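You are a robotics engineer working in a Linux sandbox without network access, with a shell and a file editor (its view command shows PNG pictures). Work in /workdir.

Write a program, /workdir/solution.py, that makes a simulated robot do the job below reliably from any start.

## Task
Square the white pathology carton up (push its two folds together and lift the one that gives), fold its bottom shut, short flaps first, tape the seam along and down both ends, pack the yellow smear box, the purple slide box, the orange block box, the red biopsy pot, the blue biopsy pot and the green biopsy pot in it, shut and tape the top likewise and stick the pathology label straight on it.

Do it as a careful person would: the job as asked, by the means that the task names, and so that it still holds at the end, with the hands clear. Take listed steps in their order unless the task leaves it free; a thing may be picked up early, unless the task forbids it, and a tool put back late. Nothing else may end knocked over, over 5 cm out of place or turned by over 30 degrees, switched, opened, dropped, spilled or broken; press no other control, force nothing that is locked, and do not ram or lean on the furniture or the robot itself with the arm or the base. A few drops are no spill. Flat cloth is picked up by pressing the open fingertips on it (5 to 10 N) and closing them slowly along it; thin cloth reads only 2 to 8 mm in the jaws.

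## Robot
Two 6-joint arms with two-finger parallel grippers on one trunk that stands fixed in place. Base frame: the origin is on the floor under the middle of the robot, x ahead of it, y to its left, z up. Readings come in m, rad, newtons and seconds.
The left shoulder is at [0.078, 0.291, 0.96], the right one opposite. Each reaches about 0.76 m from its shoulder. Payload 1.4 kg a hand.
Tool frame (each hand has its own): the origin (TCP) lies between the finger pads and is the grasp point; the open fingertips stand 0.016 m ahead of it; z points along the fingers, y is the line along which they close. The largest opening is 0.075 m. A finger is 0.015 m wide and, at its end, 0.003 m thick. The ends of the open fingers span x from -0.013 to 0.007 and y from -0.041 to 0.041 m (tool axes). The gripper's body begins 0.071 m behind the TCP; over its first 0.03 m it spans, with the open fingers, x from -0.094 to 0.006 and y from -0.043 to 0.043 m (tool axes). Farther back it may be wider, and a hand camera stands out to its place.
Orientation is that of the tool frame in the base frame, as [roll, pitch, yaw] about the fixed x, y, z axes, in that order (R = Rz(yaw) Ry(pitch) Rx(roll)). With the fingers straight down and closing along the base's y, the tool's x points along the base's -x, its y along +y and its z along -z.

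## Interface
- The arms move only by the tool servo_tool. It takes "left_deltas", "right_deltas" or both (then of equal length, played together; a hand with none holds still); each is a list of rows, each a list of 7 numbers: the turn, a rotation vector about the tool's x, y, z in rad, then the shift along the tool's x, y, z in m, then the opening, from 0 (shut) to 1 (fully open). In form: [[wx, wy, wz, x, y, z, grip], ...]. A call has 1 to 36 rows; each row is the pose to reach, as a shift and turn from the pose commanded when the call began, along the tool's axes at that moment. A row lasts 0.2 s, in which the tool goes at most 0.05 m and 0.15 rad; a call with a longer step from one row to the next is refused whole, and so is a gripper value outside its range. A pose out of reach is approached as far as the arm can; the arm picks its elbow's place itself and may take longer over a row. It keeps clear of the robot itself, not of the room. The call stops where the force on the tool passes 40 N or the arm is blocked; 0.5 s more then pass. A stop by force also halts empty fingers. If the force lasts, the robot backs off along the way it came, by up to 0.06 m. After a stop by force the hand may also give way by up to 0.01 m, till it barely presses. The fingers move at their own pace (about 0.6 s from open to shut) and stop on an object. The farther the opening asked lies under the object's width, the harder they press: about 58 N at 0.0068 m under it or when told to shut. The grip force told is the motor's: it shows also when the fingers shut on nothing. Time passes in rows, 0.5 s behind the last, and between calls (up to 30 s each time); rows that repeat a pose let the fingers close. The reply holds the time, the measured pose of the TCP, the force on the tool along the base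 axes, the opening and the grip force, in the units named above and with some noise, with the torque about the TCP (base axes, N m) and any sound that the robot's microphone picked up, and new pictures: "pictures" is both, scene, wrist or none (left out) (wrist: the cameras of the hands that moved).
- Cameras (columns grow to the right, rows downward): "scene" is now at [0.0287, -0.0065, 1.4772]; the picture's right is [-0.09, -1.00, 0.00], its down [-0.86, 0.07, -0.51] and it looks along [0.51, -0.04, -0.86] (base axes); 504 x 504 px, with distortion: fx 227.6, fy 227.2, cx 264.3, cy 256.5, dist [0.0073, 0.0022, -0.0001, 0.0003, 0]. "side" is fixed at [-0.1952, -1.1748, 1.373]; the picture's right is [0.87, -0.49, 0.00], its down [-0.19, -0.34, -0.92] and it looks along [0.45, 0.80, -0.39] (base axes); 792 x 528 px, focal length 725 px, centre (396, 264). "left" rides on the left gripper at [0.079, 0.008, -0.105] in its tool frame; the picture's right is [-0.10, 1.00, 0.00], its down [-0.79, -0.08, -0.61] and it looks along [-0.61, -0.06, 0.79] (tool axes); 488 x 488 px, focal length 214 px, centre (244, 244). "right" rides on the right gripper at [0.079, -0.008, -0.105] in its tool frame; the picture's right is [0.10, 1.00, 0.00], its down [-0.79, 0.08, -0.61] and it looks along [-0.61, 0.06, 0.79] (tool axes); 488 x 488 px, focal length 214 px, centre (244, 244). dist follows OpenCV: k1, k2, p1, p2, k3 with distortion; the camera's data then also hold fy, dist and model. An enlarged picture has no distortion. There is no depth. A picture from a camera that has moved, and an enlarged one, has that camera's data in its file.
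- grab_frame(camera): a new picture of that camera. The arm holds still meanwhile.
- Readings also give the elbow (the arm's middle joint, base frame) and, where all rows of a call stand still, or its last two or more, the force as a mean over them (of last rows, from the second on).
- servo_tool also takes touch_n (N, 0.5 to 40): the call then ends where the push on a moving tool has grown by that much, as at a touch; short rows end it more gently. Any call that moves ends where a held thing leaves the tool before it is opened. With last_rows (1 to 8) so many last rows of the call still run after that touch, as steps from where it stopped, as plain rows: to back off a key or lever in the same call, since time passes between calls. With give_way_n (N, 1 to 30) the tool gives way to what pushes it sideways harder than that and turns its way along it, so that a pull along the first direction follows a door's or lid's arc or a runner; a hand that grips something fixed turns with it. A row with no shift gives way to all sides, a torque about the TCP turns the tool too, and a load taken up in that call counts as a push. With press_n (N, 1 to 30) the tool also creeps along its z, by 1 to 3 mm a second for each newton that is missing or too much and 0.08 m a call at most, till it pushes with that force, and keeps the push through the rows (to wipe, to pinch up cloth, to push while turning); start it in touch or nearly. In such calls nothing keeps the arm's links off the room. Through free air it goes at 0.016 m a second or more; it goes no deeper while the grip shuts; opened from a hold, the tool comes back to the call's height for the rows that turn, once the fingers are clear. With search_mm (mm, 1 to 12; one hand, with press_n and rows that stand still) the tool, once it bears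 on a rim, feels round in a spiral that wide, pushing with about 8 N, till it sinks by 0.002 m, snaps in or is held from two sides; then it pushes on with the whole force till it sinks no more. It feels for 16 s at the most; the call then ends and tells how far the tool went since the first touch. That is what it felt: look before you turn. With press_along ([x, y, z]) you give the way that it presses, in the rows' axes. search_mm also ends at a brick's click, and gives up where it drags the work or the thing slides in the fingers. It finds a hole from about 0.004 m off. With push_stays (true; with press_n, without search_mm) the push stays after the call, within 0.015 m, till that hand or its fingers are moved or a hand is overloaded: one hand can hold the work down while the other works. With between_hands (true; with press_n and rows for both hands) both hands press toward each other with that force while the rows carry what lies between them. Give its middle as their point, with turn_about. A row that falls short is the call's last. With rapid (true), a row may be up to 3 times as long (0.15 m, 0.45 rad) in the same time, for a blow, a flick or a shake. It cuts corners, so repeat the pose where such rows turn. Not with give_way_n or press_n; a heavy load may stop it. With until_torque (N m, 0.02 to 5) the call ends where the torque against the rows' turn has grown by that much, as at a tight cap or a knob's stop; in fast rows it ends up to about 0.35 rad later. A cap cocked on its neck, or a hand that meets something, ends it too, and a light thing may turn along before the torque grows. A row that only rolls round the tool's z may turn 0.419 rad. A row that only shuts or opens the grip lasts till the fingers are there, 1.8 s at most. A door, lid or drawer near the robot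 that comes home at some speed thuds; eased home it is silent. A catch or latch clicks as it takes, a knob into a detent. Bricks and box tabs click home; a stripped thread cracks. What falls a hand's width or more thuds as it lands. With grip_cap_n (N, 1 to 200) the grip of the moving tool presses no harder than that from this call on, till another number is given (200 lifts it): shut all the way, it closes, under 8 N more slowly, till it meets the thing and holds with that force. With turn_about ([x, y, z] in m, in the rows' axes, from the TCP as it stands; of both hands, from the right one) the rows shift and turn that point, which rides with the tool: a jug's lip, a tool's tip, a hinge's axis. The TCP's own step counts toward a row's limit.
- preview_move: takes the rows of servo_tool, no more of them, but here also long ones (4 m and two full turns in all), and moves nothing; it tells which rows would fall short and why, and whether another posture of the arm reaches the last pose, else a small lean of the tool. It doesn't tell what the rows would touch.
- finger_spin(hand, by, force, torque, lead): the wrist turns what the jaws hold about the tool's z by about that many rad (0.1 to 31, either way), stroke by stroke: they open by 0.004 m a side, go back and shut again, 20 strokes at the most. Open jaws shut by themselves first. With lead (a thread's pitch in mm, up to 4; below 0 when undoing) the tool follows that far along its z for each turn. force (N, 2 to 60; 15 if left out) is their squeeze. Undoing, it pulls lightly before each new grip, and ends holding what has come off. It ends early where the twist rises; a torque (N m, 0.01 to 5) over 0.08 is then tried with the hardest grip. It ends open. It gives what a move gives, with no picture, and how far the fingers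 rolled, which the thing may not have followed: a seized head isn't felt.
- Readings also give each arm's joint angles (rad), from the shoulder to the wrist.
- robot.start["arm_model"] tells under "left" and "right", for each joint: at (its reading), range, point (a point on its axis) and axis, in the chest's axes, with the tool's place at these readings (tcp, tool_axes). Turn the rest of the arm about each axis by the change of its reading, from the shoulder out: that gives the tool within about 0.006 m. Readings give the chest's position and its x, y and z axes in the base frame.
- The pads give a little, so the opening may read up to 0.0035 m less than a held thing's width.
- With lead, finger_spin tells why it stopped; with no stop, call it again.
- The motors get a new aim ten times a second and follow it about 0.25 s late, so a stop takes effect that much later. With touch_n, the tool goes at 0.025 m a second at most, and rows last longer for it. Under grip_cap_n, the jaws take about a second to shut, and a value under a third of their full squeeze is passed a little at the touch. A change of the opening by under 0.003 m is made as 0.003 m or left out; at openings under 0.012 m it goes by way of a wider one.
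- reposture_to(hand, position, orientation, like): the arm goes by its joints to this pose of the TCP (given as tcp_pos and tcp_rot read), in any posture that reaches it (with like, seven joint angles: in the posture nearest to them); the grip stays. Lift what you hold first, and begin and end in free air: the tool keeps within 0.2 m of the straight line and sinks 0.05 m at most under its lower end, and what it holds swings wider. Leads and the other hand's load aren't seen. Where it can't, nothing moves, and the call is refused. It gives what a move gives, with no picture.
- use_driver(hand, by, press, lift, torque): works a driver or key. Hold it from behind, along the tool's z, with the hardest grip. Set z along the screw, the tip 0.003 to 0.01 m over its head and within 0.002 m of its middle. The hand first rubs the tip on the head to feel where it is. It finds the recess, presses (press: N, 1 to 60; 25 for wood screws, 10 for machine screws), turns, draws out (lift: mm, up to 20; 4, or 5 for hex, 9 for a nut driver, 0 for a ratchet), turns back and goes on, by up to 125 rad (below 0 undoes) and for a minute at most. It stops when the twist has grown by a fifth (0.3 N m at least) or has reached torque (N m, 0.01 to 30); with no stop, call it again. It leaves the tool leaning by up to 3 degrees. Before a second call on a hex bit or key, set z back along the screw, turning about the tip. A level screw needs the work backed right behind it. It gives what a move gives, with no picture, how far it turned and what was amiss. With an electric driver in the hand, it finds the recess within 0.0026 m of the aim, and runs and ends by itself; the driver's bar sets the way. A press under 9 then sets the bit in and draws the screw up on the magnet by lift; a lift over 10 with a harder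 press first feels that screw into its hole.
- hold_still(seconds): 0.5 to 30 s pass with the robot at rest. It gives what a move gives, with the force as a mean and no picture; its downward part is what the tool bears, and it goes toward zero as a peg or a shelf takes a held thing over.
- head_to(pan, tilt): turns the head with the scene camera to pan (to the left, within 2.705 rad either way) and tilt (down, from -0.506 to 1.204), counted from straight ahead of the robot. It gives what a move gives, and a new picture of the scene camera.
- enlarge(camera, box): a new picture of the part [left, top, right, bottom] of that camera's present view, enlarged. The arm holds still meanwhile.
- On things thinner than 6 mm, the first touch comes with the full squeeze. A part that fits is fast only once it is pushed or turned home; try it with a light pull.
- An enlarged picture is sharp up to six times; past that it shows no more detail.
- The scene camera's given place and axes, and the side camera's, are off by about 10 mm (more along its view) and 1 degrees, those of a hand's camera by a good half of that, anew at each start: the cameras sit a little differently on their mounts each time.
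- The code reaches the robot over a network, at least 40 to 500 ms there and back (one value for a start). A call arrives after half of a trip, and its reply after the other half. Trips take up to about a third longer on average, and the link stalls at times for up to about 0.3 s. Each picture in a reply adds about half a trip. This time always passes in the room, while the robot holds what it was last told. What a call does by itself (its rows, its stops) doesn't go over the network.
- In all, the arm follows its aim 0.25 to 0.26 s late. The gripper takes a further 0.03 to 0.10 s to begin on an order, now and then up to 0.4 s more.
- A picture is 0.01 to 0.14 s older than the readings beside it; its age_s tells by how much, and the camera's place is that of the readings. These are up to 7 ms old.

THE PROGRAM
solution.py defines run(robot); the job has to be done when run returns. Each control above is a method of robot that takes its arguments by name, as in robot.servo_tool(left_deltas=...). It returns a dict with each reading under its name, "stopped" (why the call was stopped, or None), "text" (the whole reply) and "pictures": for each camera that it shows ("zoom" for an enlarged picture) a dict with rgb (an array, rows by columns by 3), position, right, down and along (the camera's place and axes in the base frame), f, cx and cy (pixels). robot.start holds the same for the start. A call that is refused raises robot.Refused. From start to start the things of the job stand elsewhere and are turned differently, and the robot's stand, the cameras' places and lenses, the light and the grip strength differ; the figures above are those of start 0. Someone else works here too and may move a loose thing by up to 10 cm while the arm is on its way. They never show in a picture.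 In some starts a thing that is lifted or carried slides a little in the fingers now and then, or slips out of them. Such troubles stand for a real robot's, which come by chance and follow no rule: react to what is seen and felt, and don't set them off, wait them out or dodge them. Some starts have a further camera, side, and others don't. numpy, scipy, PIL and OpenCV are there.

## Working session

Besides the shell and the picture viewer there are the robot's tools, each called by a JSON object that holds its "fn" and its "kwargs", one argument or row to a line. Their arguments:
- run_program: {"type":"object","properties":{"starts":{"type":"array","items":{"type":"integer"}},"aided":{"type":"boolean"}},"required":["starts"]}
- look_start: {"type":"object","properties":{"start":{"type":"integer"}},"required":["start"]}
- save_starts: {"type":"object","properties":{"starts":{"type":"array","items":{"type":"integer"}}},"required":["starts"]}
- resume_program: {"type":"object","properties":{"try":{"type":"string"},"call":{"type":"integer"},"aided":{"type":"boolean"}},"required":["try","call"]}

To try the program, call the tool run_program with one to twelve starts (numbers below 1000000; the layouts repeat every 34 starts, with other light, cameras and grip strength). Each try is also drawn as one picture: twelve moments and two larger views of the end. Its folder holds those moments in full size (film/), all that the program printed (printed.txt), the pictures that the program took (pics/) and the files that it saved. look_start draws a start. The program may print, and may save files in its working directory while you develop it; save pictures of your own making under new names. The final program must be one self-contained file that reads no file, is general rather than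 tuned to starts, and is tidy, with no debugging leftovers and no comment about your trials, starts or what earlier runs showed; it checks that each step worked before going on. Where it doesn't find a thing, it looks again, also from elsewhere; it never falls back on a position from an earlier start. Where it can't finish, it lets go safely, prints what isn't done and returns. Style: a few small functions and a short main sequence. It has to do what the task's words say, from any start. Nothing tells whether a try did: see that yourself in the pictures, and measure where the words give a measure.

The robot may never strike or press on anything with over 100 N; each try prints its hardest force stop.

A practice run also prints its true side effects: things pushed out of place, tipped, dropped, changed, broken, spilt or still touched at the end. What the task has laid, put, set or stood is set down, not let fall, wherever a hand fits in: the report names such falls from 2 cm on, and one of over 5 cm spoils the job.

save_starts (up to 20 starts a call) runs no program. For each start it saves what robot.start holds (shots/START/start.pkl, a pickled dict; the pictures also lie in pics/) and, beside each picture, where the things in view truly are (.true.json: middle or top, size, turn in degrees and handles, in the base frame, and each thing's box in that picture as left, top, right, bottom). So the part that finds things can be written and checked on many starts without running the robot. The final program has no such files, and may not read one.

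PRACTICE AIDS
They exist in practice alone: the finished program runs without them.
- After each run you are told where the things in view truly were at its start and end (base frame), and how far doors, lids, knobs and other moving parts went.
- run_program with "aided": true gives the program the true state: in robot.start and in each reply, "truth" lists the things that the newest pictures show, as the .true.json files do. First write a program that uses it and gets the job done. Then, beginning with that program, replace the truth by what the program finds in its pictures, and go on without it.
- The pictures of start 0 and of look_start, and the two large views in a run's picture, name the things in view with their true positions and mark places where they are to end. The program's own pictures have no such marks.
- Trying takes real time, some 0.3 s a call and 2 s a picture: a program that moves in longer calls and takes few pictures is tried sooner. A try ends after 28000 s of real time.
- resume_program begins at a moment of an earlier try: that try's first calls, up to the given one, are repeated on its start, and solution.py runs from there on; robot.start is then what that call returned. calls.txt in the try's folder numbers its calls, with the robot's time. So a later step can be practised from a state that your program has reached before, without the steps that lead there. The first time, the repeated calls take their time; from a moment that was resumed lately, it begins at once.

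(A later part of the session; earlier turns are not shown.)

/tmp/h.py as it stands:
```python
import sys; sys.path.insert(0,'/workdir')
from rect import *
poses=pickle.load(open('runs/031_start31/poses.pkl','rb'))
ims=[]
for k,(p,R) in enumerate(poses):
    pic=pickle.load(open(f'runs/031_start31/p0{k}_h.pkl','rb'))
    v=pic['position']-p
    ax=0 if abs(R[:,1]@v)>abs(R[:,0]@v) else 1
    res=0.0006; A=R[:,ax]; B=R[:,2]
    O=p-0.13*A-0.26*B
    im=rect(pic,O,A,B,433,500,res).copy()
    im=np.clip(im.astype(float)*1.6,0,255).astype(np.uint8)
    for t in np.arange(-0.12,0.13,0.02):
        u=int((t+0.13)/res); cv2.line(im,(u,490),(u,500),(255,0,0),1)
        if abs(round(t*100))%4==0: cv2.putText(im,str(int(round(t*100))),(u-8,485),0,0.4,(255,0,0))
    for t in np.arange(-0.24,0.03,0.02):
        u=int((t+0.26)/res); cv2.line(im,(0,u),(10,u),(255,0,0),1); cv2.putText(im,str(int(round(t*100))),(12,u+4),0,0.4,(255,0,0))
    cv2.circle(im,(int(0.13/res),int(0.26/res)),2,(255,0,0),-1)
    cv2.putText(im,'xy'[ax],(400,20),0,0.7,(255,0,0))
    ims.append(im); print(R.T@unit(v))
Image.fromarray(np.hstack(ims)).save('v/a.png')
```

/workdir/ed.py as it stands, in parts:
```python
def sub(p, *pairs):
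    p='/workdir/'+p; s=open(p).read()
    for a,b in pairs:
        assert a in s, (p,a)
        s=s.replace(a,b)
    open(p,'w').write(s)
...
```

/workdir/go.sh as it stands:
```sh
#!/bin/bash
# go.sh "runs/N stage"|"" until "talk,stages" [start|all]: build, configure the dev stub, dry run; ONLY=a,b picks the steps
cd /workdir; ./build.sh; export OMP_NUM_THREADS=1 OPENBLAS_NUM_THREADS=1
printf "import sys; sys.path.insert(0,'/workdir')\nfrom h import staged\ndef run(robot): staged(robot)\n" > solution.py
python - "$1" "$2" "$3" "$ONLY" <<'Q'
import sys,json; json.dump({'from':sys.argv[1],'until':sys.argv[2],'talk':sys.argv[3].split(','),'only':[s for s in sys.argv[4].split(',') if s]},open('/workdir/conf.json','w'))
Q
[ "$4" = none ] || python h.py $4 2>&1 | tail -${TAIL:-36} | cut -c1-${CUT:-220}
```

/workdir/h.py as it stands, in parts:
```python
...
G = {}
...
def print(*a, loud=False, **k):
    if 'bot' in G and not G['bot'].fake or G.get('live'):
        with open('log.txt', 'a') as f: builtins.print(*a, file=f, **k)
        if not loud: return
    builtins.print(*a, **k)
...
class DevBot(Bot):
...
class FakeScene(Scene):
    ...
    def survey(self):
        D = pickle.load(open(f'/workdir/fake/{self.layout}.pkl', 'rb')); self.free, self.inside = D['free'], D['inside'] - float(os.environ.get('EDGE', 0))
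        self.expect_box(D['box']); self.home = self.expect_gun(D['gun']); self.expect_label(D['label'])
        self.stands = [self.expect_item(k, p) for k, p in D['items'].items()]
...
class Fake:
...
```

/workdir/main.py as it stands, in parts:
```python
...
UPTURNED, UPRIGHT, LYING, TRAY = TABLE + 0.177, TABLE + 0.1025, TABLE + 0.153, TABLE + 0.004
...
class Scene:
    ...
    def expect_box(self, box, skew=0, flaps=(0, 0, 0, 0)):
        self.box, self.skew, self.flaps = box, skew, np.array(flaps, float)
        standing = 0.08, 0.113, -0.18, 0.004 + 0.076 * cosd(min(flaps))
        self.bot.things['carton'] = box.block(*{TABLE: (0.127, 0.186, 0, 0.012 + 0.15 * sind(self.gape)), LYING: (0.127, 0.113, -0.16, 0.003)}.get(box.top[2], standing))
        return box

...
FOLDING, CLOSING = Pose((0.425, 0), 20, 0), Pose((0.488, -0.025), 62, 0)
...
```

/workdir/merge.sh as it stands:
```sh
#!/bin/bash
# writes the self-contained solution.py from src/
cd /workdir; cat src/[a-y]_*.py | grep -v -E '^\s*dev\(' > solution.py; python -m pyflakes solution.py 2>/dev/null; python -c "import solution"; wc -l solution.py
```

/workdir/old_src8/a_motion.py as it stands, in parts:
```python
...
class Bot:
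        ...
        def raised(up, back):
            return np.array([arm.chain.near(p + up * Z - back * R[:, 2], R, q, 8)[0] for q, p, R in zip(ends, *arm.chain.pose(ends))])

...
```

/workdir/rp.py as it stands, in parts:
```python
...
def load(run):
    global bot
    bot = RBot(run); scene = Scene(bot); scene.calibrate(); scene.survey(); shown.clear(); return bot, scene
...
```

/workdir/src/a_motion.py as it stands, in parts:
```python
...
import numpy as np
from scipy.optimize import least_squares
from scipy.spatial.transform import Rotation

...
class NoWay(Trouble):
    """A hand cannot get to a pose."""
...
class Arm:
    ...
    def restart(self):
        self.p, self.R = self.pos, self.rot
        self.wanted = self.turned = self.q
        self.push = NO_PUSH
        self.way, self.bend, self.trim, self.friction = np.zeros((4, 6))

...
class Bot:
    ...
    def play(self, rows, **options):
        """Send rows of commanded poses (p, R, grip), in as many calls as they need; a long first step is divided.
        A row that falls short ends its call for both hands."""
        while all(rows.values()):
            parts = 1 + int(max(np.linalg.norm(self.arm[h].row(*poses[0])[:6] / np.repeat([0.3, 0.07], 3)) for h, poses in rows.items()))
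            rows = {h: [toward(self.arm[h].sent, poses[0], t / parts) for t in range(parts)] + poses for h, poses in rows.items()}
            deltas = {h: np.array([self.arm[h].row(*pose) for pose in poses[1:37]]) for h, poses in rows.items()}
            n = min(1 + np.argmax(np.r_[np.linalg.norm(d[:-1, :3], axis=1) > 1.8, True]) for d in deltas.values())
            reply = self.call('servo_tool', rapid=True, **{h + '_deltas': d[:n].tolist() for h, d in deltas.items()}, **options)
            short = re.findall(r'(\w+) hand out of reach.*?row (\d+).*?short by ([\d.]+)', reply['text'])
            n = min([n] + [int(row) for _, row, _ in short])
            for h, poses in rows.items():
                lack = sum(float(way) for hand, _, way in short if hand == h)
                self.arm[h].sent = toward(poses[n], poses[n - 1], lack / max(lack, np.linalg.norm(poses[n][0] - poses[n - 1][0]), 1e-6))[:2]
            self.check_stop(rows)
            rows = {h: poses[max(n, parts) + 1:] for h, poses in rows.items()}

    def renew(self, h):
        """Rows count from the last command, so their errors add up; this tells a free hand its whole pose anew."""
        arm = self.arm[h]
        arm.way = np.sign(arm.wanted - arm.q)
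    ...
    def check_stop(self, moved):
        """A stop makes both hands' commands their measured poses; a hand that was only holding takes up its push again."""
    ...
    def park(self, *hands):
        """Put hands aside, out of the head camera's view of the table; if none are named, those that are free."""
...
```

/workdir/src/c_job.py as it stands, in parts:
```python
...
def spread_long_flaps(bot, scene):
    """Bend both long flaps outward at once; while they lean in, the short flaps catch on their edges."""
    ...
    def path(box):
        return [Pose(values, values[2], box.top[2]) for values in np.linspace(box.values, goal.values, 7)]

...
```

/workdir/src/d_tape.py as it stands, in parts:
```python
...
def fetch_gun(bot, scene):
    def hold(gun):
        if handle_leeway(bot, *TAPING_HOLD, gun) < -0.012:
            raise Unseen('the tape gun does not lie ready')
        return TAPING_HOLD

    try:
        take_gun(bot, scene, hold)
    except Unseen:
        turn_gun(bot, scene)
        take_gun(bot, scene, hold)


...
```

```bash
cd /workdir && cat src/e_pack.py src/f_label.py
```

```text
# ---------------------------------------------------------------- the contents

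PAD = np.array([-0.005, 0, 0.004])
# For each thing: its place in the carton (u, v), the hand's pitch and tilt there, and how far ahead of its middle it is held.
BERTHS = {'yellow smear box': (0.034, -0.025, 11, 13, 0.029), 'purple slide box': (-0.034, -0.025, 11, -13, 0.029),
          'orange block box': (0.032, -0.078, 38, 13, 0), 'red biopsy pot': (-0.033, -0.072, 37, -12, 0),
          'blue biopsy pot': (0.033, -0.071, 36, 12, 0), 'green biopsy pot': (-0.033, -0.071, 36, -12, 0)}


def item_grasp(bot, scene, item, name):
    """The left hand's pose and opening on a thing, with room round the hand and as near as can be to the pitch that it will have
    in the carton. A hand that has to tilt far to reach a box takes it in the middle."""
    (length, width, _), (*_, pitch, _, ahead) = scene.sizes[name], BERTHS[name]
    angles, tilts = (np.arange(0, 360, 20), [0]) if length == width else ([0, 180], [-24, -15, -6, 0, 6, 15, 24])
    ways = grid(angles, np.unique(np.minimum(np.array([-20, -10, 0, 10, 20, 27, 34]), 57 - pitch)), tilts)
    costs = (ways[:, 1] ** 2 + 3 * ways[:, 2] ** 2) / 30000 + 0.03 * (np.abs(ways[:, 2]) > 6)
    best = -0.2, None
    for (angle, more, tilt), cost in zip(ways[costs.argsort()], np.sort(costs)):
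        way = Pose(item.top, angle + item.angle * (length > width), item.top[2])
        p, R = way.at(ahead * (abs(tilt) <= 6), 0, -0.004), lean(way.U, way.V, pitch + more, tilt)
        if 0.015 - cost > best[0]:
            best = max(best, (bot.leeway('left', [(p, R), (p + 0.06 * Z, R)], (width + 0.016) / 0.075, [name]) - cost, p, R), key=lambda grasp: grasp[0])
    if best[1] is None:
        raise Trouble(f'the {name} is out of reach')
    dev('more', name, best)
    room = bot.clearance('left', bot.arm['left'].posture(*best[1:]), (width + 0.022) / 0.075, ('table', name))
    return *best[1:], (width + np.clip(0.011 + room, 0.011, 0.022)) / 0.075


def close_on(bot, name):
    """Lower the open left hand from above a thing, and grip it gently."""
    arm = bot.arm['left']
    bot.go('left', arm.goal - 0.05 * Z, speed=0.05)
    dev('say', 'down', (arm.at - arm.goal) * 1000, arm.grip * 75)
    if arm.at[2] > arm.goal[2] + 0.012:
        raise Trouble(f'the fingers do not get down beside the {name}')
    bot.settle('left')
    bot.go('left', grip=0, rest=7, grip_cap_n=10)
    dev('peek', 'gripped', arm.at, 0.3)


def lift_item(bot, name, middle, axes, size):
    arm = bot.arm['left']
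    corners = middle + grid(*[[0.012 - s / 2, s / 2 - 0.012] for s in size[:2]], [0.012 - size[2] / 2]) @ axes.T
    arm.take(0.4, NO_PUSH, np.column_stack([(corners - arm.p) @ arm.R, [0.013] * 4]))
    bot.things.pop(name, None)
    if arm.holds(size[1]):
        bot.go('left', arm.goal + 0.06 * Z, speed=0.05)
    if not arm.holds(size[1]):
        raise Trouble(f'the {name} is not in the hand')


def set_right(bot, scene, name, middle, axes):
    """Grip a thing that lies askew, tip it level or as nearly so as the hand can, and set it down on a free place of the tray."""
    arm, size = bot.arm['left'], scene.sizes[name]
    grip, p = (size[1] + 0.018) / 0.075, np.r_[middle[:2], max(middle[2], TRAY + 0.02)]

    def room(p, R):
        postures = [arm.posture(p + up * Z, R) for up in (0, 0.06)]
        return -1 if any(q is None for q in postures) else min(0.006, bot.clearance('left', np.array(postures), grip, [name]).min())

    def grasp(side, pitch):
        ahead = unit(np.cross(side, Z))
        R = turn(-np.radians(pitch) * side) @ np.column_stack([-ahead, side, np.cross(side, ahead)])
        slope = np.degrees(np.arctan2(axes[:, 2] @ ahead, axes[:, 2] @ np.cross(ahead, side)))
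        after = np.clip(pitch + slope, -35, 55)
        return room(p, R) - abs(pitch + slope - after) / 3000 - (abs(pitch - 15) + abs(after - 15)) / 30000, R, after

    def stand(place):
        R1 = lean(place.U, place.V, after)
        centre = place.raised(TRAY + np.abs(R1 @ R.T @ axes)[2] @ size / 2).top
        p1, others = centre + R1 @ R.T @ (p - middle), [distance(centre, bot.things[other]) for other in (*ITEMS, 'carton') if other in bot.things]
        return room(p1, R1) + 0.3 * min(0.06, *others) - np.linalg.norm(p1 - p) / 100 - np.linalg.norm(turn_of(R1 @ R.T)) / 1000, p1, R1, place

    merit, R, after = max((grasp(way * axes[:, 1], pitch) for way in (1, -1) for pitch in range(-35, 56, 10)), key=lambda option: option[0])
    dev('say', 'right', merit, np.degrees(np.arccos(-R[2, 2])), after)
    if merit < -0.5:
        raise NoWay(f'the {name} is out of reach')
    bot.things[name] = middle, axes, np.array(size) / 2
    bot.travel('left', p + 0.05 * Z, R, grip)
    bot.settle('left', tries=3)
    close_on(bot, name)
    lift_item(bot, name, middle, axes, size)
    with arm.bare():
        _, *pose, place = max((stand(spot.moved(0, 0, 0, a)) for spot in scene.stands for a in range(0, 360, 30 if size[0] == size[1] else 180)),
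                              key=lambda option: option[0])
    put_down(bot, 'left', pose[0] - pose[1] @ PAD, pose[1], grip)
    scene.expect_item(name, place.raised(TRAY + size[2]))


def recover_item(bot, scene, name):
    """Find a thing that is not as it was last seen, and set it right if it has fallen askew. A box may stay on its side."""
    length, width, height = ITEMS[name][1]
    for _ in range(4):
        bot.arm['left'].tip = PAD
        middle, axes = scene.sight_item(name)
        along, side, up = axes.T
        if length == width:
            size, axes = (length, width, height), frame(up, Z)
        else:
            size, up = ((length, height, width), side) if abs(side[2]) > abs(up[2]) + 0.2 else ((length, width, height), up)
            axes = frame(up * np.sign(up[2]), along)
        scene.sizes[name] = size
        if axes[2, 2] > cosd(19):
            return scene.expect_item(name, Pose(middle, bearing(along) * (length > width), middle[2] + size[2] / 2))
        set_right(bot, scene, name, middle, axes)
    raise Trouble(f'the {name} cannot be set right')


def grip_item(bot, scene, name):
    def over(item):
        p, R, grip = item_grasp(bot, scene, item, name)
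        return {'left': (p + 0.05 * Z, R, grip)}

    bot.arm['left'].tip = PAD
    item = approach(bot, lambda: recover_item(bot, scene, name), over, lambda: scene.item_close_up(name), scene.items[name])
    close_on(bot, name)
    return item


def swivel_item(bot, scene, name, item):
    """Turn the gripped box where it lies, until its length points more to the arm's base."""
    arm = bot.arm['left']
    swing = np.clip(wrap(bearing(item.top - arm.chain.points[0]) - item.angle, 180), -30, 30)
    scene.expect_item(name, Pose(scene.items[name].top, item.angle + swing, scene.items[name].top[2]))
    bot.go('left', arm.goal + 0.002 * Z, yawed(swing) @ arm.R, spin=0.3)
    bot.release('left', (scene.sizes[name][1] + 0.016) / 0.075)
    bot.go('left', arm.goal + 0.06 * Z, speed=0.08)


def take_item(bot, scene, name):
    item = grip_item(bot, scene, name)
    for _ in range(2):
        if abs(bot.arm['left'].R[2, 1]) > sind(10):
            swivel_item(bot, scene, name, item)
            item = grip_item(bot, scene, name)
    lift_item(bot, name, *item_block(item, scene.sizes[name])[:2], scene.sizes[name])


def put_item(bot, scene, name):
    """Lower the held thing down the middle of the carton, lean it toward its place, above its neighbours, and set it down."""
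    arm, (_, width, height), (u, v, pitch, tilt, long) = bot.arm['left'], scene.sizes[name], BERTHS[name]
    low = (height - 0.004) * cosd(tilt) + width / 2 * sind(abs(tilt))

    def way_down(box):
        middle = [(0, -0.052, 0.1, 33, 0), (0.6 * u, -0.04, 0.056, 27, 0.7 * tilt)] if long else \
            [(0, v, 0.11, pitch + 6, 0), (0.9 * u, v, 0.09, pitch + 6, tilt), (u, v, low + 0.012, pitch + 1, tilt)]
        steps = [(0, -0.065, 0.24, 38, 0), (0, -0.065, 0.15, 38, 0), *middle, (u, v, low, pitch, tilt)]
        return [(box.at(u, v, z - 0.096), lean(-box.V, box.U, pitch, tilt), None) for u, v, z, pitch, tilt in steps]

    way = way_down(approach(bot, scene.find_box, lambda box: {'left': way_down(box)[0]}, scene.box_close_up))
    for part in (way[1:3], *([pose] for pose in way[3:-1])):
        bot.move({'left': part}, speed=0.055, spin=0.35)
        bot.settle('left', within=0.003, tries=1)
    bot.move({'left': way[-1:]}, speed=0.04, spin=0.3)
    dev('peek', 'low', arm.at, 0.3, 'left')
    if not arm.holds(width):
        raise Trouble(f'the {name} has slipped out of the hand')
    arm.drop()
    bot.release('left', (width + 0.009) / 0.075)
    bot.move({'left': [(arm.goal - 0.02 * arm.R[:, 2],), way[2], *way[1::-1]]}, speed=0.1)


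def lies_inside(bot, scene, name):
    """Look down into the carton for a thing; one of nearly the tape's colour has to show more plainly."""
    box, arm = scene.find_box(), bot.arm['left']
    arm.tip = PAD
    poses = [(box.at(0, 0.035 + 0.003 * pitch, 0.115), lean(-box.V, box.U, pitch)) for pitch in (0, 8, 16, 24)]
    bot.travel('left', *next((pose for pose in poses if arm.reaches(pose)), poses[-1]), 1)
    view, floor = scene.hand_view('left'), box.spread(grid(np.linspace(-0.069, 0.069, 47), np.linspace(-0.108, 0.108, 73), [-0.085, -0.065]))
    count = hued(view.sample(view.rgb, view.project(floor[view.shows(floor)])), ITEMS[name][0], 11, 0.4).sum()
    dev('inside', view, floor, count)
    return count > (130 if abs(ITEMS[name][0] - TAPE_HUE) < 12 else 9)


def pack(bot, scene, name):
    bot.park('right')
    if not (bot.tries and lies_inside(bot, scene, name)):
        take_item(bot, scene, name)
        put_item(bot, scene, name)
        if not lies_inside(bot, scene, name):
            raise Trouble(f'the {name} is not in the carton')


def swap_ends(bot, scene):
    """The hand reaches only the middle and one end of the carton's floor, so the carton is turned until its ends change places."""
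    if not bot.tries or scene.shows_packed_end(-1):
        shift_box(bot, scene, FOLDING.moved(0.02, 0, 0, 85), 0.05)
        scene.expect_box(scene.box.moved(0, 0, 0, -180))
    shift_box(bot, scene, FOLDING.moved(0, 0, 0, -8))
    bot.park()
    if scene.shows_packed_end(-1):
        raise Trouble('the carton has not turned round')


# ---------------------------------------------------------------- the label

LABEL_U = -0.034


def label_grip(along, bend, slant):
    """Tool frame that pinches the end of a label, slanting in from its left, and bends that end up."""
    ahead, up = cosd(bend) * along - sind(bend) * Z, sind(bend) * along + cosd(bend) * Z
    z = cosd(slant) * ahead - sind(slant) * np.cross(Z, along)
    return frame(z, np.cross(up, z))


def take_label(bot, scene):
    """Pinch the label's free end, as flat as the arm can, and peel it off."""
    arm = bot.arm['right']

    def way_in(label):
        for most, bend, slant in itertools.product((1e-4, 0.003, 0.006), (40, 48, 56, 64, 72), (10, 0, 22)):
            R = label_grip(label.U, bend, slant)
            p = label.at(0.014 * cosd(bend) + 0.018 * sind(bend) - 0.057, 0, 0.018 * cosd(bend) - 0.014 * sind(bend))
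            way = [(p - back * R[:, 2] + up * Z, R, 0.8) for back, up in ((0.04, 0.03), (0.03, 0), (0, 0))]
            postures = (arm.posture(*pose[:2], most) for pose in way + [(p + 0.13 * Z + 0.03 * label.U, R)])
            if all(q is not None and arm.chain.slack(q) + 20 * most > 0.08 and bot.clearance('right', q, 0.8, ['feeder']) > 0.005 for q in postures):
                dev('say', 'bend', bend, slant, most)
                scene.slant = slant
                return way
        raise Trouble('the label is out of reach')

    arm.drop()
    bot.park()
    arm.tip = TIP
    label = approach(bot, scene.find_label, lambda label: {'right': way_in(label)[0]},
                     lambda: scene.close_up(scene.hand_view('right'), label_wire, scene.label))
    bot.move({'right': way_in(label)[1:]}, speed=0.05)
    bot.settle('right')
    dev('peek', 'at', arm.at, 0.16, 'side')
    bot.go('right', grip=0.35, grip_cap_n=200)
    bot.go('right', arm.goal + 0.009 * Z, rest=2)
    bot.go('right', arm.goal + 0.003 * Z, grip=0, rest=5)
    dev('peek', 'shut', arm.at, 0.16, 'side')
    bot.go('right', arm.goal + 0.118 * Z + 0.03 * label.U, speed=0.05)
    dev('peek', 'up', arm.at - 0.03 * Z, 0.2, 'side')
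    across, _, along = turn([0, np.radians(scene.slant), 0]).T
    arm.take(0, NO_PUSH, beads(*[(TIP + side * across, TIP + side * across + 0.1 * along, 0.015) for side in (-0.03, 0.03)]))


def over_label(place):
    return place.at(0, 0, 0.03), lean(-place.U, -place.V, 32), 0


def press_label(bot, place):
    """Press the shut left fingertips on a place of the label."""
    bot.arm['left'].tip = TIP
    bot.travel('left', *over_label(place))
    bot.settle('left')
    bot.move({'left': [(place.at(0, 0, 0.002),), (None, None, None, -7 * Z)]}, speed=0.04)


def leave_label(bot):
    bot.move({'left': [(None, None, None, NO_PUSH), (bot.arm['left'].goal + 0.05 * Z,)]}, speed=0.06)
    bot.park()


def stick_label(bot, scene):
    """Set the label's far end on the near flap and hold it there, lower the rest and draw the fingers out from under it."""
    arm = bot.arm['right']

    def laid(box, slope, up=0):
        return box.at(LABEL_U, 0.057 - 0.099 * cosd(slope), 0.004 + 0.099 * sind(slope) + up), label_grip(box.V, 45, scene.slant), 0

    fresh = not bot.tries or scene.shows_label()
    if fresh:
        take_label(bot, scene)
    elif not len(arm.cargo):
        return
    box = approach(bot, scene.find_box, lambda box: {'right': laid(box, 52, 0.025)})
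    with arm.bare():
        shift, twist = scene.sight_label(arm.goal, box.V, 52)
    if fresh and not shift.any():
        raise Unseen('the label is not seen in the hand')
    arm.drop()
    dev('say', shift, twist, str(bot.T['pathology label']))
    way = [(p - shift, turn(-twist) @ R) for p, R, _ in [laid(box, 52, 0.012)] + [laid(box, slope) for slope in (52, 40, 28, 16, 6)]]
    bot.move({'right': way[:1]}, speed=0.05)
    bot.settle('right', within=0.0015, tries=3)
    bot.move({'right': way[1:-1]}, speed=0.03)
    press_label(bot, box.moved(LABEL_U, 0.038, 0.0025, 90))
    bot.move({'right': way[-1:]}, speed=0.03)
    dev('peek', 'laid', box.top, 0.3, 'side')
    bot.go('right', grip=0.25, rest=4)
    out = arm.goal - 0.035 * unit(arm.R[:, 2] * [1, 1, 0])
    bot.move({'right': [(out,), (out + 0.04 * Z,)]}, speed=0.04)
    leave_label(bot)


def rub_label(bot, scene):
    """Press the label on in its middle, then rub it all over with the fingertips."""
    bot.use(TIP)
    label = approach(bot, scene.find_stuck_label, lambda label: {'left': over_label(label)})
    press_label(bot, label)
    strokes = [(-0.05, 0), (0.05, 0)] + [(u * way, v) for v, way in ((0.026, 1), (0.009, -1), (-0.009, 1), (-0.026, -1)) for u in (0.05, -0.05)]
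    bot.move({'left': [(label.at(u, v, 0.002),) for u, v in strokes]}, speed=0.04)
    dev('peek', 'rubbed', label.top, 0.3, 'side')
    leave_label(bot)
    if abs(wrap(scene.find_stuck_label().angle - scene.box.angle - 90)) > 5:
        raise Trouble('the label is not straight')
    dev('say', str(bot.T['pathology label']))
```

```bash
cd /workdir && python - <<'E'
from ed import *
sub('src/a_motion.py', ("""            self.check_stop(rows)
            rows = {h: poses[max""", """            self.check_stop(rows)
            for h, _, way in short:
                if float(way) > 0.02:
                    self.arm[h].restart()
                    raise NoWay(f'the {h} hand falls short')
            rows = {h: poses[max"""),
 ("from scipy.optimize import least_squares\n", ""))
sub('src/d_tape.py', ("    except Unseen:\n        turn_gun", "    except (Unseen, NoWay):\n        turn_gun"))
E
grep -n "least_squares" src/*.py h.py; NOROUTE=1 TAIL=30 ./go.sh "" rub "all" 5 | tail -3; cat > /tmp/sp.py <<'E'
import sys; sys.path.insert(0,'/workdir')
import h
from h import *
robot = Fake(pickle.load(open('/workdir/shots/5/start.pkl','rb'))); bot = DevBot(robot); robot.bot = bot; scene = FakeScene(bot); scene.layout = 5; G.update(bot=bot, scene=scene); scene.survey(); bot.park()
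for H in (UPTURNED, UPRIGHT):
    scene.expect_box(FOLDING.raised(H)); bot.worst = {}; spread_long_flaps(bot, scene); print(bot.worst); bot.park()
E
python /tmp/sp.py; ./merge.sh
```

```text
== gunback rgap=0.022@take_gun:1854 rslack=0.605@take_gun:1854 0.2s
== stick rgap=0.044@stick_la:2310 rslack=0.308@take_lab:2257 lgap=0.044@press_la:2276 lslack=0.742@leave_la:2280 0.1s
== rub lgap=0.154@press_la:2276 lslack=0.676@leave_la:2280 0.1s
{'lgap': (-0.001, 'spread_l:1557'), 'lslack': (0.754, 'spread_l:1557'), 'rgap': (-0.001, 'spread_l:1557'), 'rslack': (0.277, 'spread_l:1557')}
{'lgap': (-0.001, 'spread_l:1557'), 'lslack': (0.922, 'spread_l:1555'), 'rgap': (-0.001, 'spread_l:1557'), 'rslack': (0.629, 'spread_l:1555')}
2315 solution.py
```

{"fn": "run_program", "kwargs": {
  "starts": [1024,1025,1026,1027,1028,1029,1030,1031,1032,1033,1034,1035]
}}

```text
start 1024: the program ran to its end; ended at 1767 s after 1070 calls; force stops 0; side effects: none; picture: runs/127_start1024/film.png
truly, at the start (base frame, m): white pathology carton middle [0.37, 0.012, 0.742], turned -93.0 degrees; yellow smear box middle [0.495, 0.235, 0.755], turned 82.0 degrees; white pathology carton inside top [0.326, 0.014, 0.818], turned -93.0 degrees; purple slide box middle [0.328, 0.265, 0.759], turned 83.0 degrees; orange block box middle [0.411, 0.25, 0.761], turned 76.0 degrees; red biopsy pot middle [0.345, 0.359, 0.765], turned 80.0 degrees; blue biopsy pot middle [0.428, 0.344, 0.765], turned 80.0 degrees; green biopsy pot middle [0.512, 0.328, 0.765], turned 80.0 degrees; white pathology carton back bottom flap middle [0.273, -0.133, 0.751], turned to 0.0 degrees (shut 90.0, open 0.0); white pathology carton front bottom flap middle [0.282, 0.017, 0.742], turned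 to 0.0 degrees (shut 90.0, open 0.0); white pathology carton left bottom flap middle [0.287, 0.051, 0.748], turned to 0.0 degrees (shut 90.0, open 0.0); white pathology carton back wall middle [0.362, -0.138, 0.751], turned to 178.0 degrees (shut 90.0, open 0.0); specimen tray middle [0.418, 0.289, 0.746], turned 80.0 degrees; white pathology carton left wall middle [0.372, 0.047, 0.748], turned to 2.0 degrees (shut 90.0, open 0.0); white pathology carton back top flap middle [0.451, -0.143, 0.751], turned to 0.0 degrees (shut 90.0, open 0.0); white pathology carton front top flap middle [0.459, 0.007, 0.742], turned to 0.0 degrees (shut 90.0, open 0.0)
truly, at the end (base frame, m): white pathology carton middle [0.432, 0.01, 0.792], turned 89.0 degrees; yellow smear box middle [0.472, 0.008, 0.758], turned -89.0 degrees; white pathology carton inside top [0.509, 0.009, 0.748], turned 89.0 degrees; purple slide box middle [0.538, 0.014, 0.76], turned 90.0 degrees; orange block box middle [0.477, 0.084, 0.764], turned -87.0 degrees; red biopsy pot middle [0.547, 0.079, 0.768], turned -130.0 degrees; blue biopsy pot middle [0.541, -0.062, 0.768], turned 82.0 degrees; green biopsy pot middle [0.473, -0.062, 0.768], turned 71.0 degrees; pathology label middle [0.478, 0.007, 0.846], turned -1.0 degrees; label feeder middle [0.402, -0.566, 0.777], turned -61.0 degrees; red tape gun middle [0.451, -0.367, 0.769], turned -4.0 degrees; specimen tray middle [0.418, 0.289, 0.746], turned 80.0 degrees; disinfectant spray trigger middle [0.68, 0.73, 0.979], turned to -0.0 degrees (shut 0.0, open 22.0)
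truly, parts that move: white pathology carton back bottom flap turns from 90 (shut) to 0 (open) degrees: 0 at the start, -16.5 to 90.3 on the way, 90 at the end; white pathology carton front bottom flap turns from 90 (shut) to 0 (open) degrees: 0 at the start, 0 to 90.3 on the way, 90 at the end; white pathology carton left bottom flap turns from 90 (shut) to 0 (open) degrees: 0 at the start, 0 to 147.9 on the way, 89.7 at the end; white pathology carton back wall turns from 90 (shut) to 0 (open) degrees: 178 at the start, 45 to 178 on the way, 91 at the end; white pathology carton left wall turns from 90 (shut) to 0 (open) degrees: 2 at the start, 2 to 135 on the way, 89 at the end; white pathology carton back top flap turns from 90 (shut) to 0 (open) degrees: 0 at the start, -0.7 to 90.3 on the way, 90.2 at the end; white pathology carton front top flap turns from 90 (shut) to 0 (open) degrees: 0 at the start, -12.2 to 90.2 on the way, 90.2 at the end; white pathology carton left top flap turns from 90 (shut) to 0 (open) degrees: 0 at the start, -3.2 to 130 on the way, 89.9 at the end
Done.

start 1025: the program ran to its end; ended at 2077 s after 1183 calls; force stops 0; side effects: none; picture: runs/127_start1025/film.png
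truly, at the start (base frame, m): white pathology carton middle [0.45, 0.143, 0.742], turned -74.0 degrees; yellow smear box middle [0.521, 0.558, 0.755], turned 149.0 degrees; white pathology carton inside top [0.407, 0.131, 0.818], turned -74.0 degrees; purple slide box middle [0.428, 0.415, 0.759], turned 150.0 degrees; orange block box middle [0.475, 0.486, 0.761], turned 143.0 degrees; red biopsy pot middle [0.349, 0.467, 0.765], turned 147.0 degrees; blue biopsy pot middle [0.395, 0.538, 0.765], turned 147.0 degrees; green biopsy pot middle [0.441, 0.609, 0.765], turned 147.0 degrees; pathology label middle [0.454, -0.371, 0.815], turned -86.0 degrees; white pathology carton front bottom flap middle [0.364, 0.119, 0.742], turned to 0.0 degrees (shut 90.0, open 0.0); white pathology carton back bottom flap middle [0.405, -0.025, 0.751], turned to 0.0 degrees (shut 90.0, open 0.0); white pathology carton left bottom flap middle [0.358, 0.154, 0.748], turned to 0.0 degrees (shut 90.0, open 0.0); white pathology carton right bottom flap middle [0.418, -0.058, 0.744], turned to -0.0 degrees (shut 90.0, open 0.0); white pathology carton back wall middle [0.49, -0.001, 0.751], turned to 178.0 degrees (shut 90.0, open 0.0); white pathology carton left wall middle [0.44, 0.177, 0.748], turned to 2.0 degrees (shut 90.0, open 0.0); specimen tray middle [0.441, 0.508, 0.746], turned 147.0 degrees
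truly, at the end (base frame, m): white pathology carton middle [0.422, 0.044, 0.792], turned 87.0 degrees; yellow smear box middle [0.462, 0.037, 0.756], turned -93.0 degrees; white pathology carton inside top [0.499, 0.04, 0.748], turned 87.0 degrees; purple slide box middle [0.535, 0.034, 0.761], turned -93.0 degrees; orange block box middle [0.476, 0.108, 0.764], turned -91.0 degrees; red biopsy pot middle [0.541, 0.099, 0.768], turned 150.0 degrees; blue biopsy pot middle [0.528, -0.027, 0.768], turned -13.0 degrees; green biopsy pot middle [0.462, -0.025, 0.768], turned -23.0 degrees; pathology label middle [0.465, 0.039, 0.846], turned -3.0 degrees; specimen tray middle [0.441, 0.508, 0.746], turned 147.0 degrees; label feeder middle [0.48, -0.37, 0.777], turned -86.0 degrees
truly, parts that move: white pathology carton front bottom flap turns from 90 (shut) to 0 (open) degrees: 0 at the start, -0.8 to 90.3 on the way, 90 at the end; white pathology carton back bottom flap turns from 90 (shut) to 0 (open) degrees: 0 at the start, -23.8 to 90.3 on the way, 90 at the end; white pathology carton left bottom flap turns from 90 (shut) to 0 (open) degrees: 0 at the start, 0 to 149.7 on the way, 89.7 at the end; white pathology carton right bottom flap turns from 90 (shut) to 0 (open) degrees: -0 at the start, -0 to 143 on the way, 89.7 at the end; white pathology carton back wall turns from 90 (shut) to 0 (open) degrees: 178 at the start, 45 to 178 on the way, 91 at the end; white pathology carton left wall turns from 90 (shut) to 0 (open) degrees: 2 at the start, 2 to 135 on the way, 89 at the end; white pathology carton left top flap turns from 90 (shut) to 0 (open) degrees: 0 at the start, -2.9 to 130 on the way, 89.9 at the end; white pathology carton front top flap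 turns from 90 (shut) to 0 (open) degrees: 0 at the start, -8.2 to 90.3 on the way, 90.2 at the end
Done.

start 1026: the program ran to its end; ended at 2379 s after 1169 calls; force stops 0; side effects: none; picture: runs/127_start1026/film.png
truly, at the start (base frame, m): white pathology carton middle [0.451, 0.075, 0.742], turned -72.0 degrees; yellow smear box middle [0.339, 0.296, 0.755], turned -10.0 degrees; white pathology carton inside top [0.409, 0.061, 0.818], turned -72.0 degrees; purple slide box middle [0.373, 0.462, 0.759], turned -9.0 degrees; orange block box middle [0.356, 0.379, 0.761], turned -16.0 degrees; red biopsy pot middle [0.466, 0.443, 0.765], turned -12.0 degrees; blue biopsy pot middle [0.449, 0.36, 0.765], turned -12.0 degrees; green biopsy pot middle [0.432, 0.277, 0.765], turned -12.0 degrees; pathology label middle [0.416, -0.459, 0.815], turned -75.0 degrees; white pathology carton front bottom flap middle [0.367, 0.047, 0.742], turned to 0.0 degrees (shut 90.0, open 0.0); white pathology carton left bottom flap middle [0.359, 0.082, 0.748], turned to 0.0 degrees (shut 90.0, open 0.0); specimen tray middle [0.395, 0.371, 0.746], turned -12.0 degrees; white pathology carton back bottom flap middle [0.413, -0.095, 0.751], turned to 0.0 degrees (shut 90.0, open 0.0); white pathology carton left wall middle [0.44, 0.108, 0.748], turned to 2.0 degrees (shut 90.0, open 0.0); white pathology carton back wall middle [0.498, -0.068, 0.751], turned to 178.0 degrees (shut 90.0, open 0.0); white pathology carton left top flap middle [0.521, 0.135, 0.748], turned to 0.0 degrees (shut 90.0, open 0.0)
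truly, at the end (base frame, m): white pathology carton middle [0.432, 0.022, 0.792], turned 88.0 degrees; yellow smear box middle [0.475, 0.019, 0.758], turned 90.0 degrees; white pathology carton inside top [0.508, 0.02, 0.748], turned 88.0 degrees; purple slide box middle [0.535, 0.025, 0.76], turned 89.0 degrees; orange block box middle [0.478, 0.092, 0.764], turned 90.0 degrees; red biopsy pot middle [0.546, 0.087, 0.768], turned 136.0 degrees; blue biopsy pot middle [0.538, -0.049, 0.768], turned -32.0 degrees; green biopsy pot middle [0.473, -0.048, 0.768], turned -24.0 degrees; pathology label middle [0.473, 0.018, 0.845], turned -2.0 degrees; label feeder middle [0.441, -0.452, 0.777], turned -75.0 degrees; specimen tray middle [0.395, 0.371, 0.746], turned -12.0 degrees; red tape gun middle [0.43, -0.27, 0.769], turned -12.0 degrees
truly, parts that move: white pathology carton front bottom flap turns from 90 (shut) to 0 (open) degrees: 0 at the start, -0.4 to 90.3 on the way, 90 at the end; white pathology carton left bottom flap turns from 90 (shut) to 0 (open) degrees: 0 at the start, 0 to 148.1 on the way, 89.7 at the end; white pathology carton back bottom flap turns from 90 (shut) to 0 (open) degrees: 0 at the start, -12.8 to 90.3 on the way, 90 at the end; white pathology carton left wall turns from 90 (shut) to 0 (open) degrees: 2 at the start, 2 to 135 on the way, 89.1 at the end; white pathology carton back wall turns from 90 (shut) to 0 (open) degrees: 178 at the start, 45 to 178 on the way, 90.9 at the end; white pathology carton left top flap turns from 90 (shut) to 0 (open) degrees: 0 at the start, -1.8 to 130 on the way, 89.9 at the end; white pathology carton front top flap turns from 90 (shut) to 0 (open) degrees: 0 at the start, -13 to 90.3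 on the way, 90.2 at the end; white pathology carton back top flap turns from 90 (shut) to 0 (open) degrees: 0 at the start, -0.7 to 90.3 on the way, 90.2 at the end
turn_gun has not worked: stopped in row 5 (right hand): the held thing left the tool; the commanded pose is now the measured one.
Done.

start 1027: the program ran to its end; ended at 2078 s after 1115 calls; force stops 0; side effects: none; picture: runs/127_start1027/film.png
truly, at the start (base frame, m): white pathology carton middle [0.5, 0.113, 0.742], turned -102.0 degrees; yellow smear box middle [0.513, 0.509, 0.755], turned -172.0 degrees; white pathology carton inside top [0.457, 0.122, 0.818], turned -102.0 degrees; purple slide box middle [0.531, 0.34, 0.759], turned -171.0 degrees; orange block box middle [0.522, 0.425, 0.761], turned -178.0 degrees; red biopsy pot middle [0.437, 0.33, 0.765], turned -174.0 degrees; blue biopsy pot middle [0.428, 0.415, 0.765], turned -174.0 degrees; green biopsy pot middle [0.419, 0.499, 0.765], turned -174.0 degrees; pathology label middle [0.527, -0.405, 0.815], turned -90.0 degrees; white pathology carton back bottom flap middle [0.382, -0.016, 0.751], turned to 0.0 degrees (shut 90.0, open 0.0); white pathology carton right bottom flap middle [0.379, -0.051, 0.744], turned to -0.0 degrees (shut 90.0, open 0.0); white pathology carton front bottom flap middle [0.413, 0.131, 0.742], turned to 0.0 degrees (shut 90.0, open 0.0); white pathology carton back wall middle [0.469, -0.034, 0.751], turned to 178.0 degrees (shut 90.0, open 0.0); white pathology carton left bottom flap middle [0.424, 0.164, 0.748], turned to 0.0 degrees (shut 90.0, open 0.0); white pathology carton left wall middle [0.507, 0.147, 0.748], turned to 2.0 degrees (shut 90.0, open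 0.0); white pathology carton back top flap middle [0.556, -0.052, 0.751], turned to 0.0 degrees (shut 90.0, open 0.0)
truly, at the end (base frame, m): white pathology carton middle [0.436, 0.012, 0.792], turned 93.0 degrees; yellow smear box middle [0.485, 0.008, 0.757], turned -88.0 degrees; white pathology carton inside top [0.513, 0.016, 0.748], turned 93.0 degrees; purple slide box middle [0.549, 0.02, 0.762], turned -86.0 degrees; orange block box middle [0.482, 0.084, 0.764], turned -86.0 degrees; red biopsy pot middle [0.546, 0.083, 0.768], turned -20.0 degrees; blue biopsy pot middle [0.543, -0.043, 0.768], turned 172.0 degrees; green biopsy pot middle [0.482, -0.053, 0.768], turned 19.0 degrees; pathology label middle [0.48, 0.011, 0.845], turned 3.0 degrees; specimen tray middle [0.482, 0.421, 0.746], turned -174.0 degrees; label feeder middle [0.553, -0.404, 0.777], turned -90.0 degrees
truly, parts that move: white pathology carton back bottom flap turns from 90 (shut) to 0 (open) degrees: 0 at the start, -19.2 to 90.3 on the way, 90 at the end; white pathology carton right bottom flap turns from 90 (shut) to 0 (open) degrees: -0 at the start, -0 to 145.3 on the way, 89.7 at the end; white pathology carton front bottom flap turns from 90 (shut) to 0 (open) degrees: 0 at the start, -0.5 to 90.3 on the way, 90 at the end; white pathology carton back wall turns from 90 (shut) to 0 (open) degrees: 178 at the start, 45 to 178 on the way, 91 at the end; white pathology carton left bottom flap turns from 90 (shut) to 0 (open) degrees: 0 at the start, 0 to 148.5 on the way, 89.7 at the end; white pathology carton left wall turns from 90 (shut) to 0 (open) degrees: 2 at the start, 2 to 135 on the way, 89 at the end; white pathology carton back top flap turns from 90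 (shut) to 0 (open) degrees: 0 at the start, -0.8 to 90.3 on the way, 90.2 at the end; white pathology carton left top flap turns from 90 (shut) to 0 (open) degrees: 0 at the start, -2.6 to 130 on the way, 89.9 at the end
Done.

start 1028: the program ran to its end; ended at 2384 s after 1127 calls; force stops 0; side effects: none; picture: runs/127_start1028/film.png
truly, at the start (base frame, m): white pathology carton middle [0.458, -0.01, 0.742], turned -104.0 degrees; yellow smear box middle [0.508, 0.379, 0.755], turned -172.0 degrees; white pathology carton inside top [0.414, 0.001, 0.818], turned -104.0 degrees; purple slide box middle [0.525, 0.21, 0.759], turned -171.0 degrees; orange block box middle [0.516, 0.295, 0.761], turned -178.0 degrees; red biopsy pot middle [0.43, 0.201, 0.765], turned -174.0 degrees; blue biopsy pot middle [0.422, 0.285, 0.765], turned -174.0 degrees; green biopsy pot middle [0.414, 0.37, 0.765], turned -174.0 degrees; pathology label middle [0.427, -0.543, 0.815], turned -106.0 degrees; white pathology carton back bottom flap middle [0.335, -0.134, 0.751], turned to 0.0 degrees (shut 90.0, open 0.0); white pathology carton right bottom flap middle [0.33, -0.169, 0.744], turned to -0.0 degrees (shut 90.0, open 0.0); white pathology carton back wall middle [0.421, -0.156, 0.751], turned to 178.0 degrees (shut 90.0, open 0.0); white pathology carton front bottom flap middle [0.371, 0.011, 0.742], turned to 0.0 degrees (shut 90.0, open 0.0); specimen tray middle [0.477, 0.291, 0.746], turned -174.0 degrees; white pathology carton left bottom flap middle [0.384, 0.045, 0.748], turned to 0.0 degrees (shut 90.0, open 0.0); white pathology carton left wall middle [0.466, 0.024, 0.748], turned to 2.0 degrees (shut 90.0, open 0.0)
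truly, at the end (base frame, m): white pathology carton middle [0.439, 0.016, 0.792], turned 88.0 degrees; yellow smear box middle [0.475, 0.019, 0.756], turned -91.0 degrees; white pathology carton inside top [0.516, 0.013, 0.748], turned 88.0 degrees; purple slide box middle [0.545, 0.018, 0.76], turned -91.0 degrees; orange block box middle [0.486, 0.091, 0.764], turned -93.0 degrees; red biopsy pot middle [0.552, 0.081, 0.768], turned -28.0 degrees; blue biopsy pot middle [0.547, -0.051, 0.768], turned -178.0 degrees; green biopsy pot middle [0.482, -0.05, 0.768], turned 155.0 degrees; pathology label middle [0.481, 0.01, 0.845], turned -2.0 degrees; label feeder middle [0.452, -0.55, 0.777], turned -106.0 degrees; red tape gun middle [0.485, -0.37, 0.769], turned -8.0 degrees; specimen tray middle [0.477, 0.292, 0.746], turned -175.0 degrees
truly, parts that move: white pathology carton back bottom flap turns from 90 (shut) to 0 (open) degrees: 0 at the start, -17.8 to 90.3 on the way, 90 at the end; white pathology carton right bottom flap turns from 90 (shut) to 0 (open) degrees: -0 at the start, -0 to 144.4 on the way, 89.7 at the end; white pathology carton back wall turns from 90 (shut) to 0 (open) degrees: 178 at the start, 45 to 178 on the way, 91 at the end; white pathology carton front bottom flap turns from 90 (shut) to 0 (open) degrees: 0 at the start, 0 to 90.3 on the way, 90 at the end; white pathology carton left bottom flap turns from 90 (shut) to 0 (open) degrees: 0 at the start, 0 to 146.5 on the way, 89.7 at the end; white pathology carton left wall turns from 90 (shut) to 0 (open) degrees: 2 at the start, 2 to 135 on the way, 89 at the end; white pathology carton back top flap turns from 90 (shut) to 0 (open) degrees: 0 at the start, -0.5 to 90.3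 on the way, 90.2 at the end; white pathology carton left top flap turns from 90 (shut) to 0 (open) degrees: 0 at the start, -2.7 to 130 on the way, 89.9 at the end
Done.

start 1029: the program ran to its end; ended at 1828 s after 1090 calls; force stops 0; side effects: none; picture: runs/127_start1029/film.png
truly, at the start (base frame, m): white pathology carton middle [0.477, 0.031, 0.742], turned -83.0 degrees; yellow smear box middle [0.528, 0.404, 0.755], turned 158.0 degrees; white pathology carton inside top [0.433, 0.026, 0.818], turned -83.0 degrees; purple slide box middle [0.458, 0.249, 0.759], turned 159.0 degrees; orange block box middle [0.493, 0.327, 0.761], turned 152.0 degrees; red biopsy pot middle [0.372, 0.288, 0.765], turned 156.0 degrees; blue biopsy pot middle [0.407, 0.366, 0.765], turned 156.0 degrees; green biopsy pot middle [0.442, 0.443, 0.765], turned 156.0 degrees; pathology label middle [0.49, -0.513, 0.815], turned -106.0 degrees; white pathology carton front bottom flap middle [0.389, 0.021, 0.742], turned to 0.0 degrees (shut 90.0, open 0.0); white pathology carton left bottom flap middle [0.389, 0.056, 0.748], turned to 0.0 degrees (shut 90.0, open 0.0); white pathology carton back bottom flap middle [0.407, -0.128, 0.751], turned to 0.0 degrees (shut 90.0, open 0.0); white pathology carton right bottom flap middle [0.415, -0.162, 0.744], turned to -0.0 degrees (shut 90.0, open 0.0); white pathology carton left wall middle [0.473, 0.066, 0.748], turned to 2.0 degrees (shut 90.0, open 0.0); white pathology carton back wall middle [0.495, -0.118, 0.751], turned to 178.0 degrees (shut 90.0, open 0.0); specimen tray middle [0.457, 0.343, 0.746], turned 156.0 degrees
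truly, at the end (base frame, m): white pathology carton middle [0.435, 0.011, 0.792], turned 90.0 degrees; yellow smear box middle [0.477, 0.007, 0.756], turned -89.0 degrees; white pathology carton inside top [0.512, 0.011, 0.748], turned 90.0 degrees; purple slide box middle [0.548, 0.007, 0.761], turned -89.0 degrees; orange block box middle [0.482, 0.085, 0.764], turned -88.0 degrees; red biopsy pot middle [0.548, 0.078, 0.768], turned -33.0 degrees; blue biopsy pot middle [0.544, -0.054, 0.768], turned 121.0 degrees; green biopsy pot middle [0.483, -0.054, 0.768], turned 126.0 degrees; pathology label middle [0.48, 0.009, 0.845], turned 0.0 degrees; label feeder middle [0.515, -0.52, 0.777], turned -106.0 degrees; specimen tray middle [0.457, 0.345, 0.746], turned 156.0 degrees; red tape gun middle [0.478, -0.352, 0.769], turned -1.0 degrees
truly, parts that move: white pathology carton front bottom flap turns from 90 (shut) to 0 (open) degrees: 0 at the start, 0 to 90.3 on the way, 90 at the end; white pathology carton left bottom flap turns from 90 (shut) to 0 (open) degrees: 0 at the start, 0 to 147.3 on the way, 89.7 at the end; white pathology carton back bottom flap turns from 90 (shut) to 0 (open) degrees: 0 at the start, -26.4 to 90.3 on the way, 90 at the end; white pathology carton right bottom flap turns from 90 (shut) to 0 (open) degrees: -0 at the start, -0 to 147 on the way, 89.7 at the end; white pathology carton left wall turns from 90 (shut) to 0 (open) degrees: 2 at the start, 2 to 135 on the way, 89.2 at the end; white pathology carton back wall turns from 90 (shut) to 0 (open) degrees: 178 at the start, 45 to 178 on the way, 90.9 at the end; white pathology carton left top flap turns from 90 (shut) to 0 (open) degrees: 0 at the start, -1.5 to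 130 on the way, 89.9 at the end; white pathology carton front top flap turns from 90 (shut) to 0 (open) degrees: 0 at the start, -10.8 to 90.3 on the way, 90.2 at the end
Done.

start 1030: the program ran to its end; ended at 2053 s after 1105 calls; force stops 0; side effects: none; picture: runs/127_start1030/film.png
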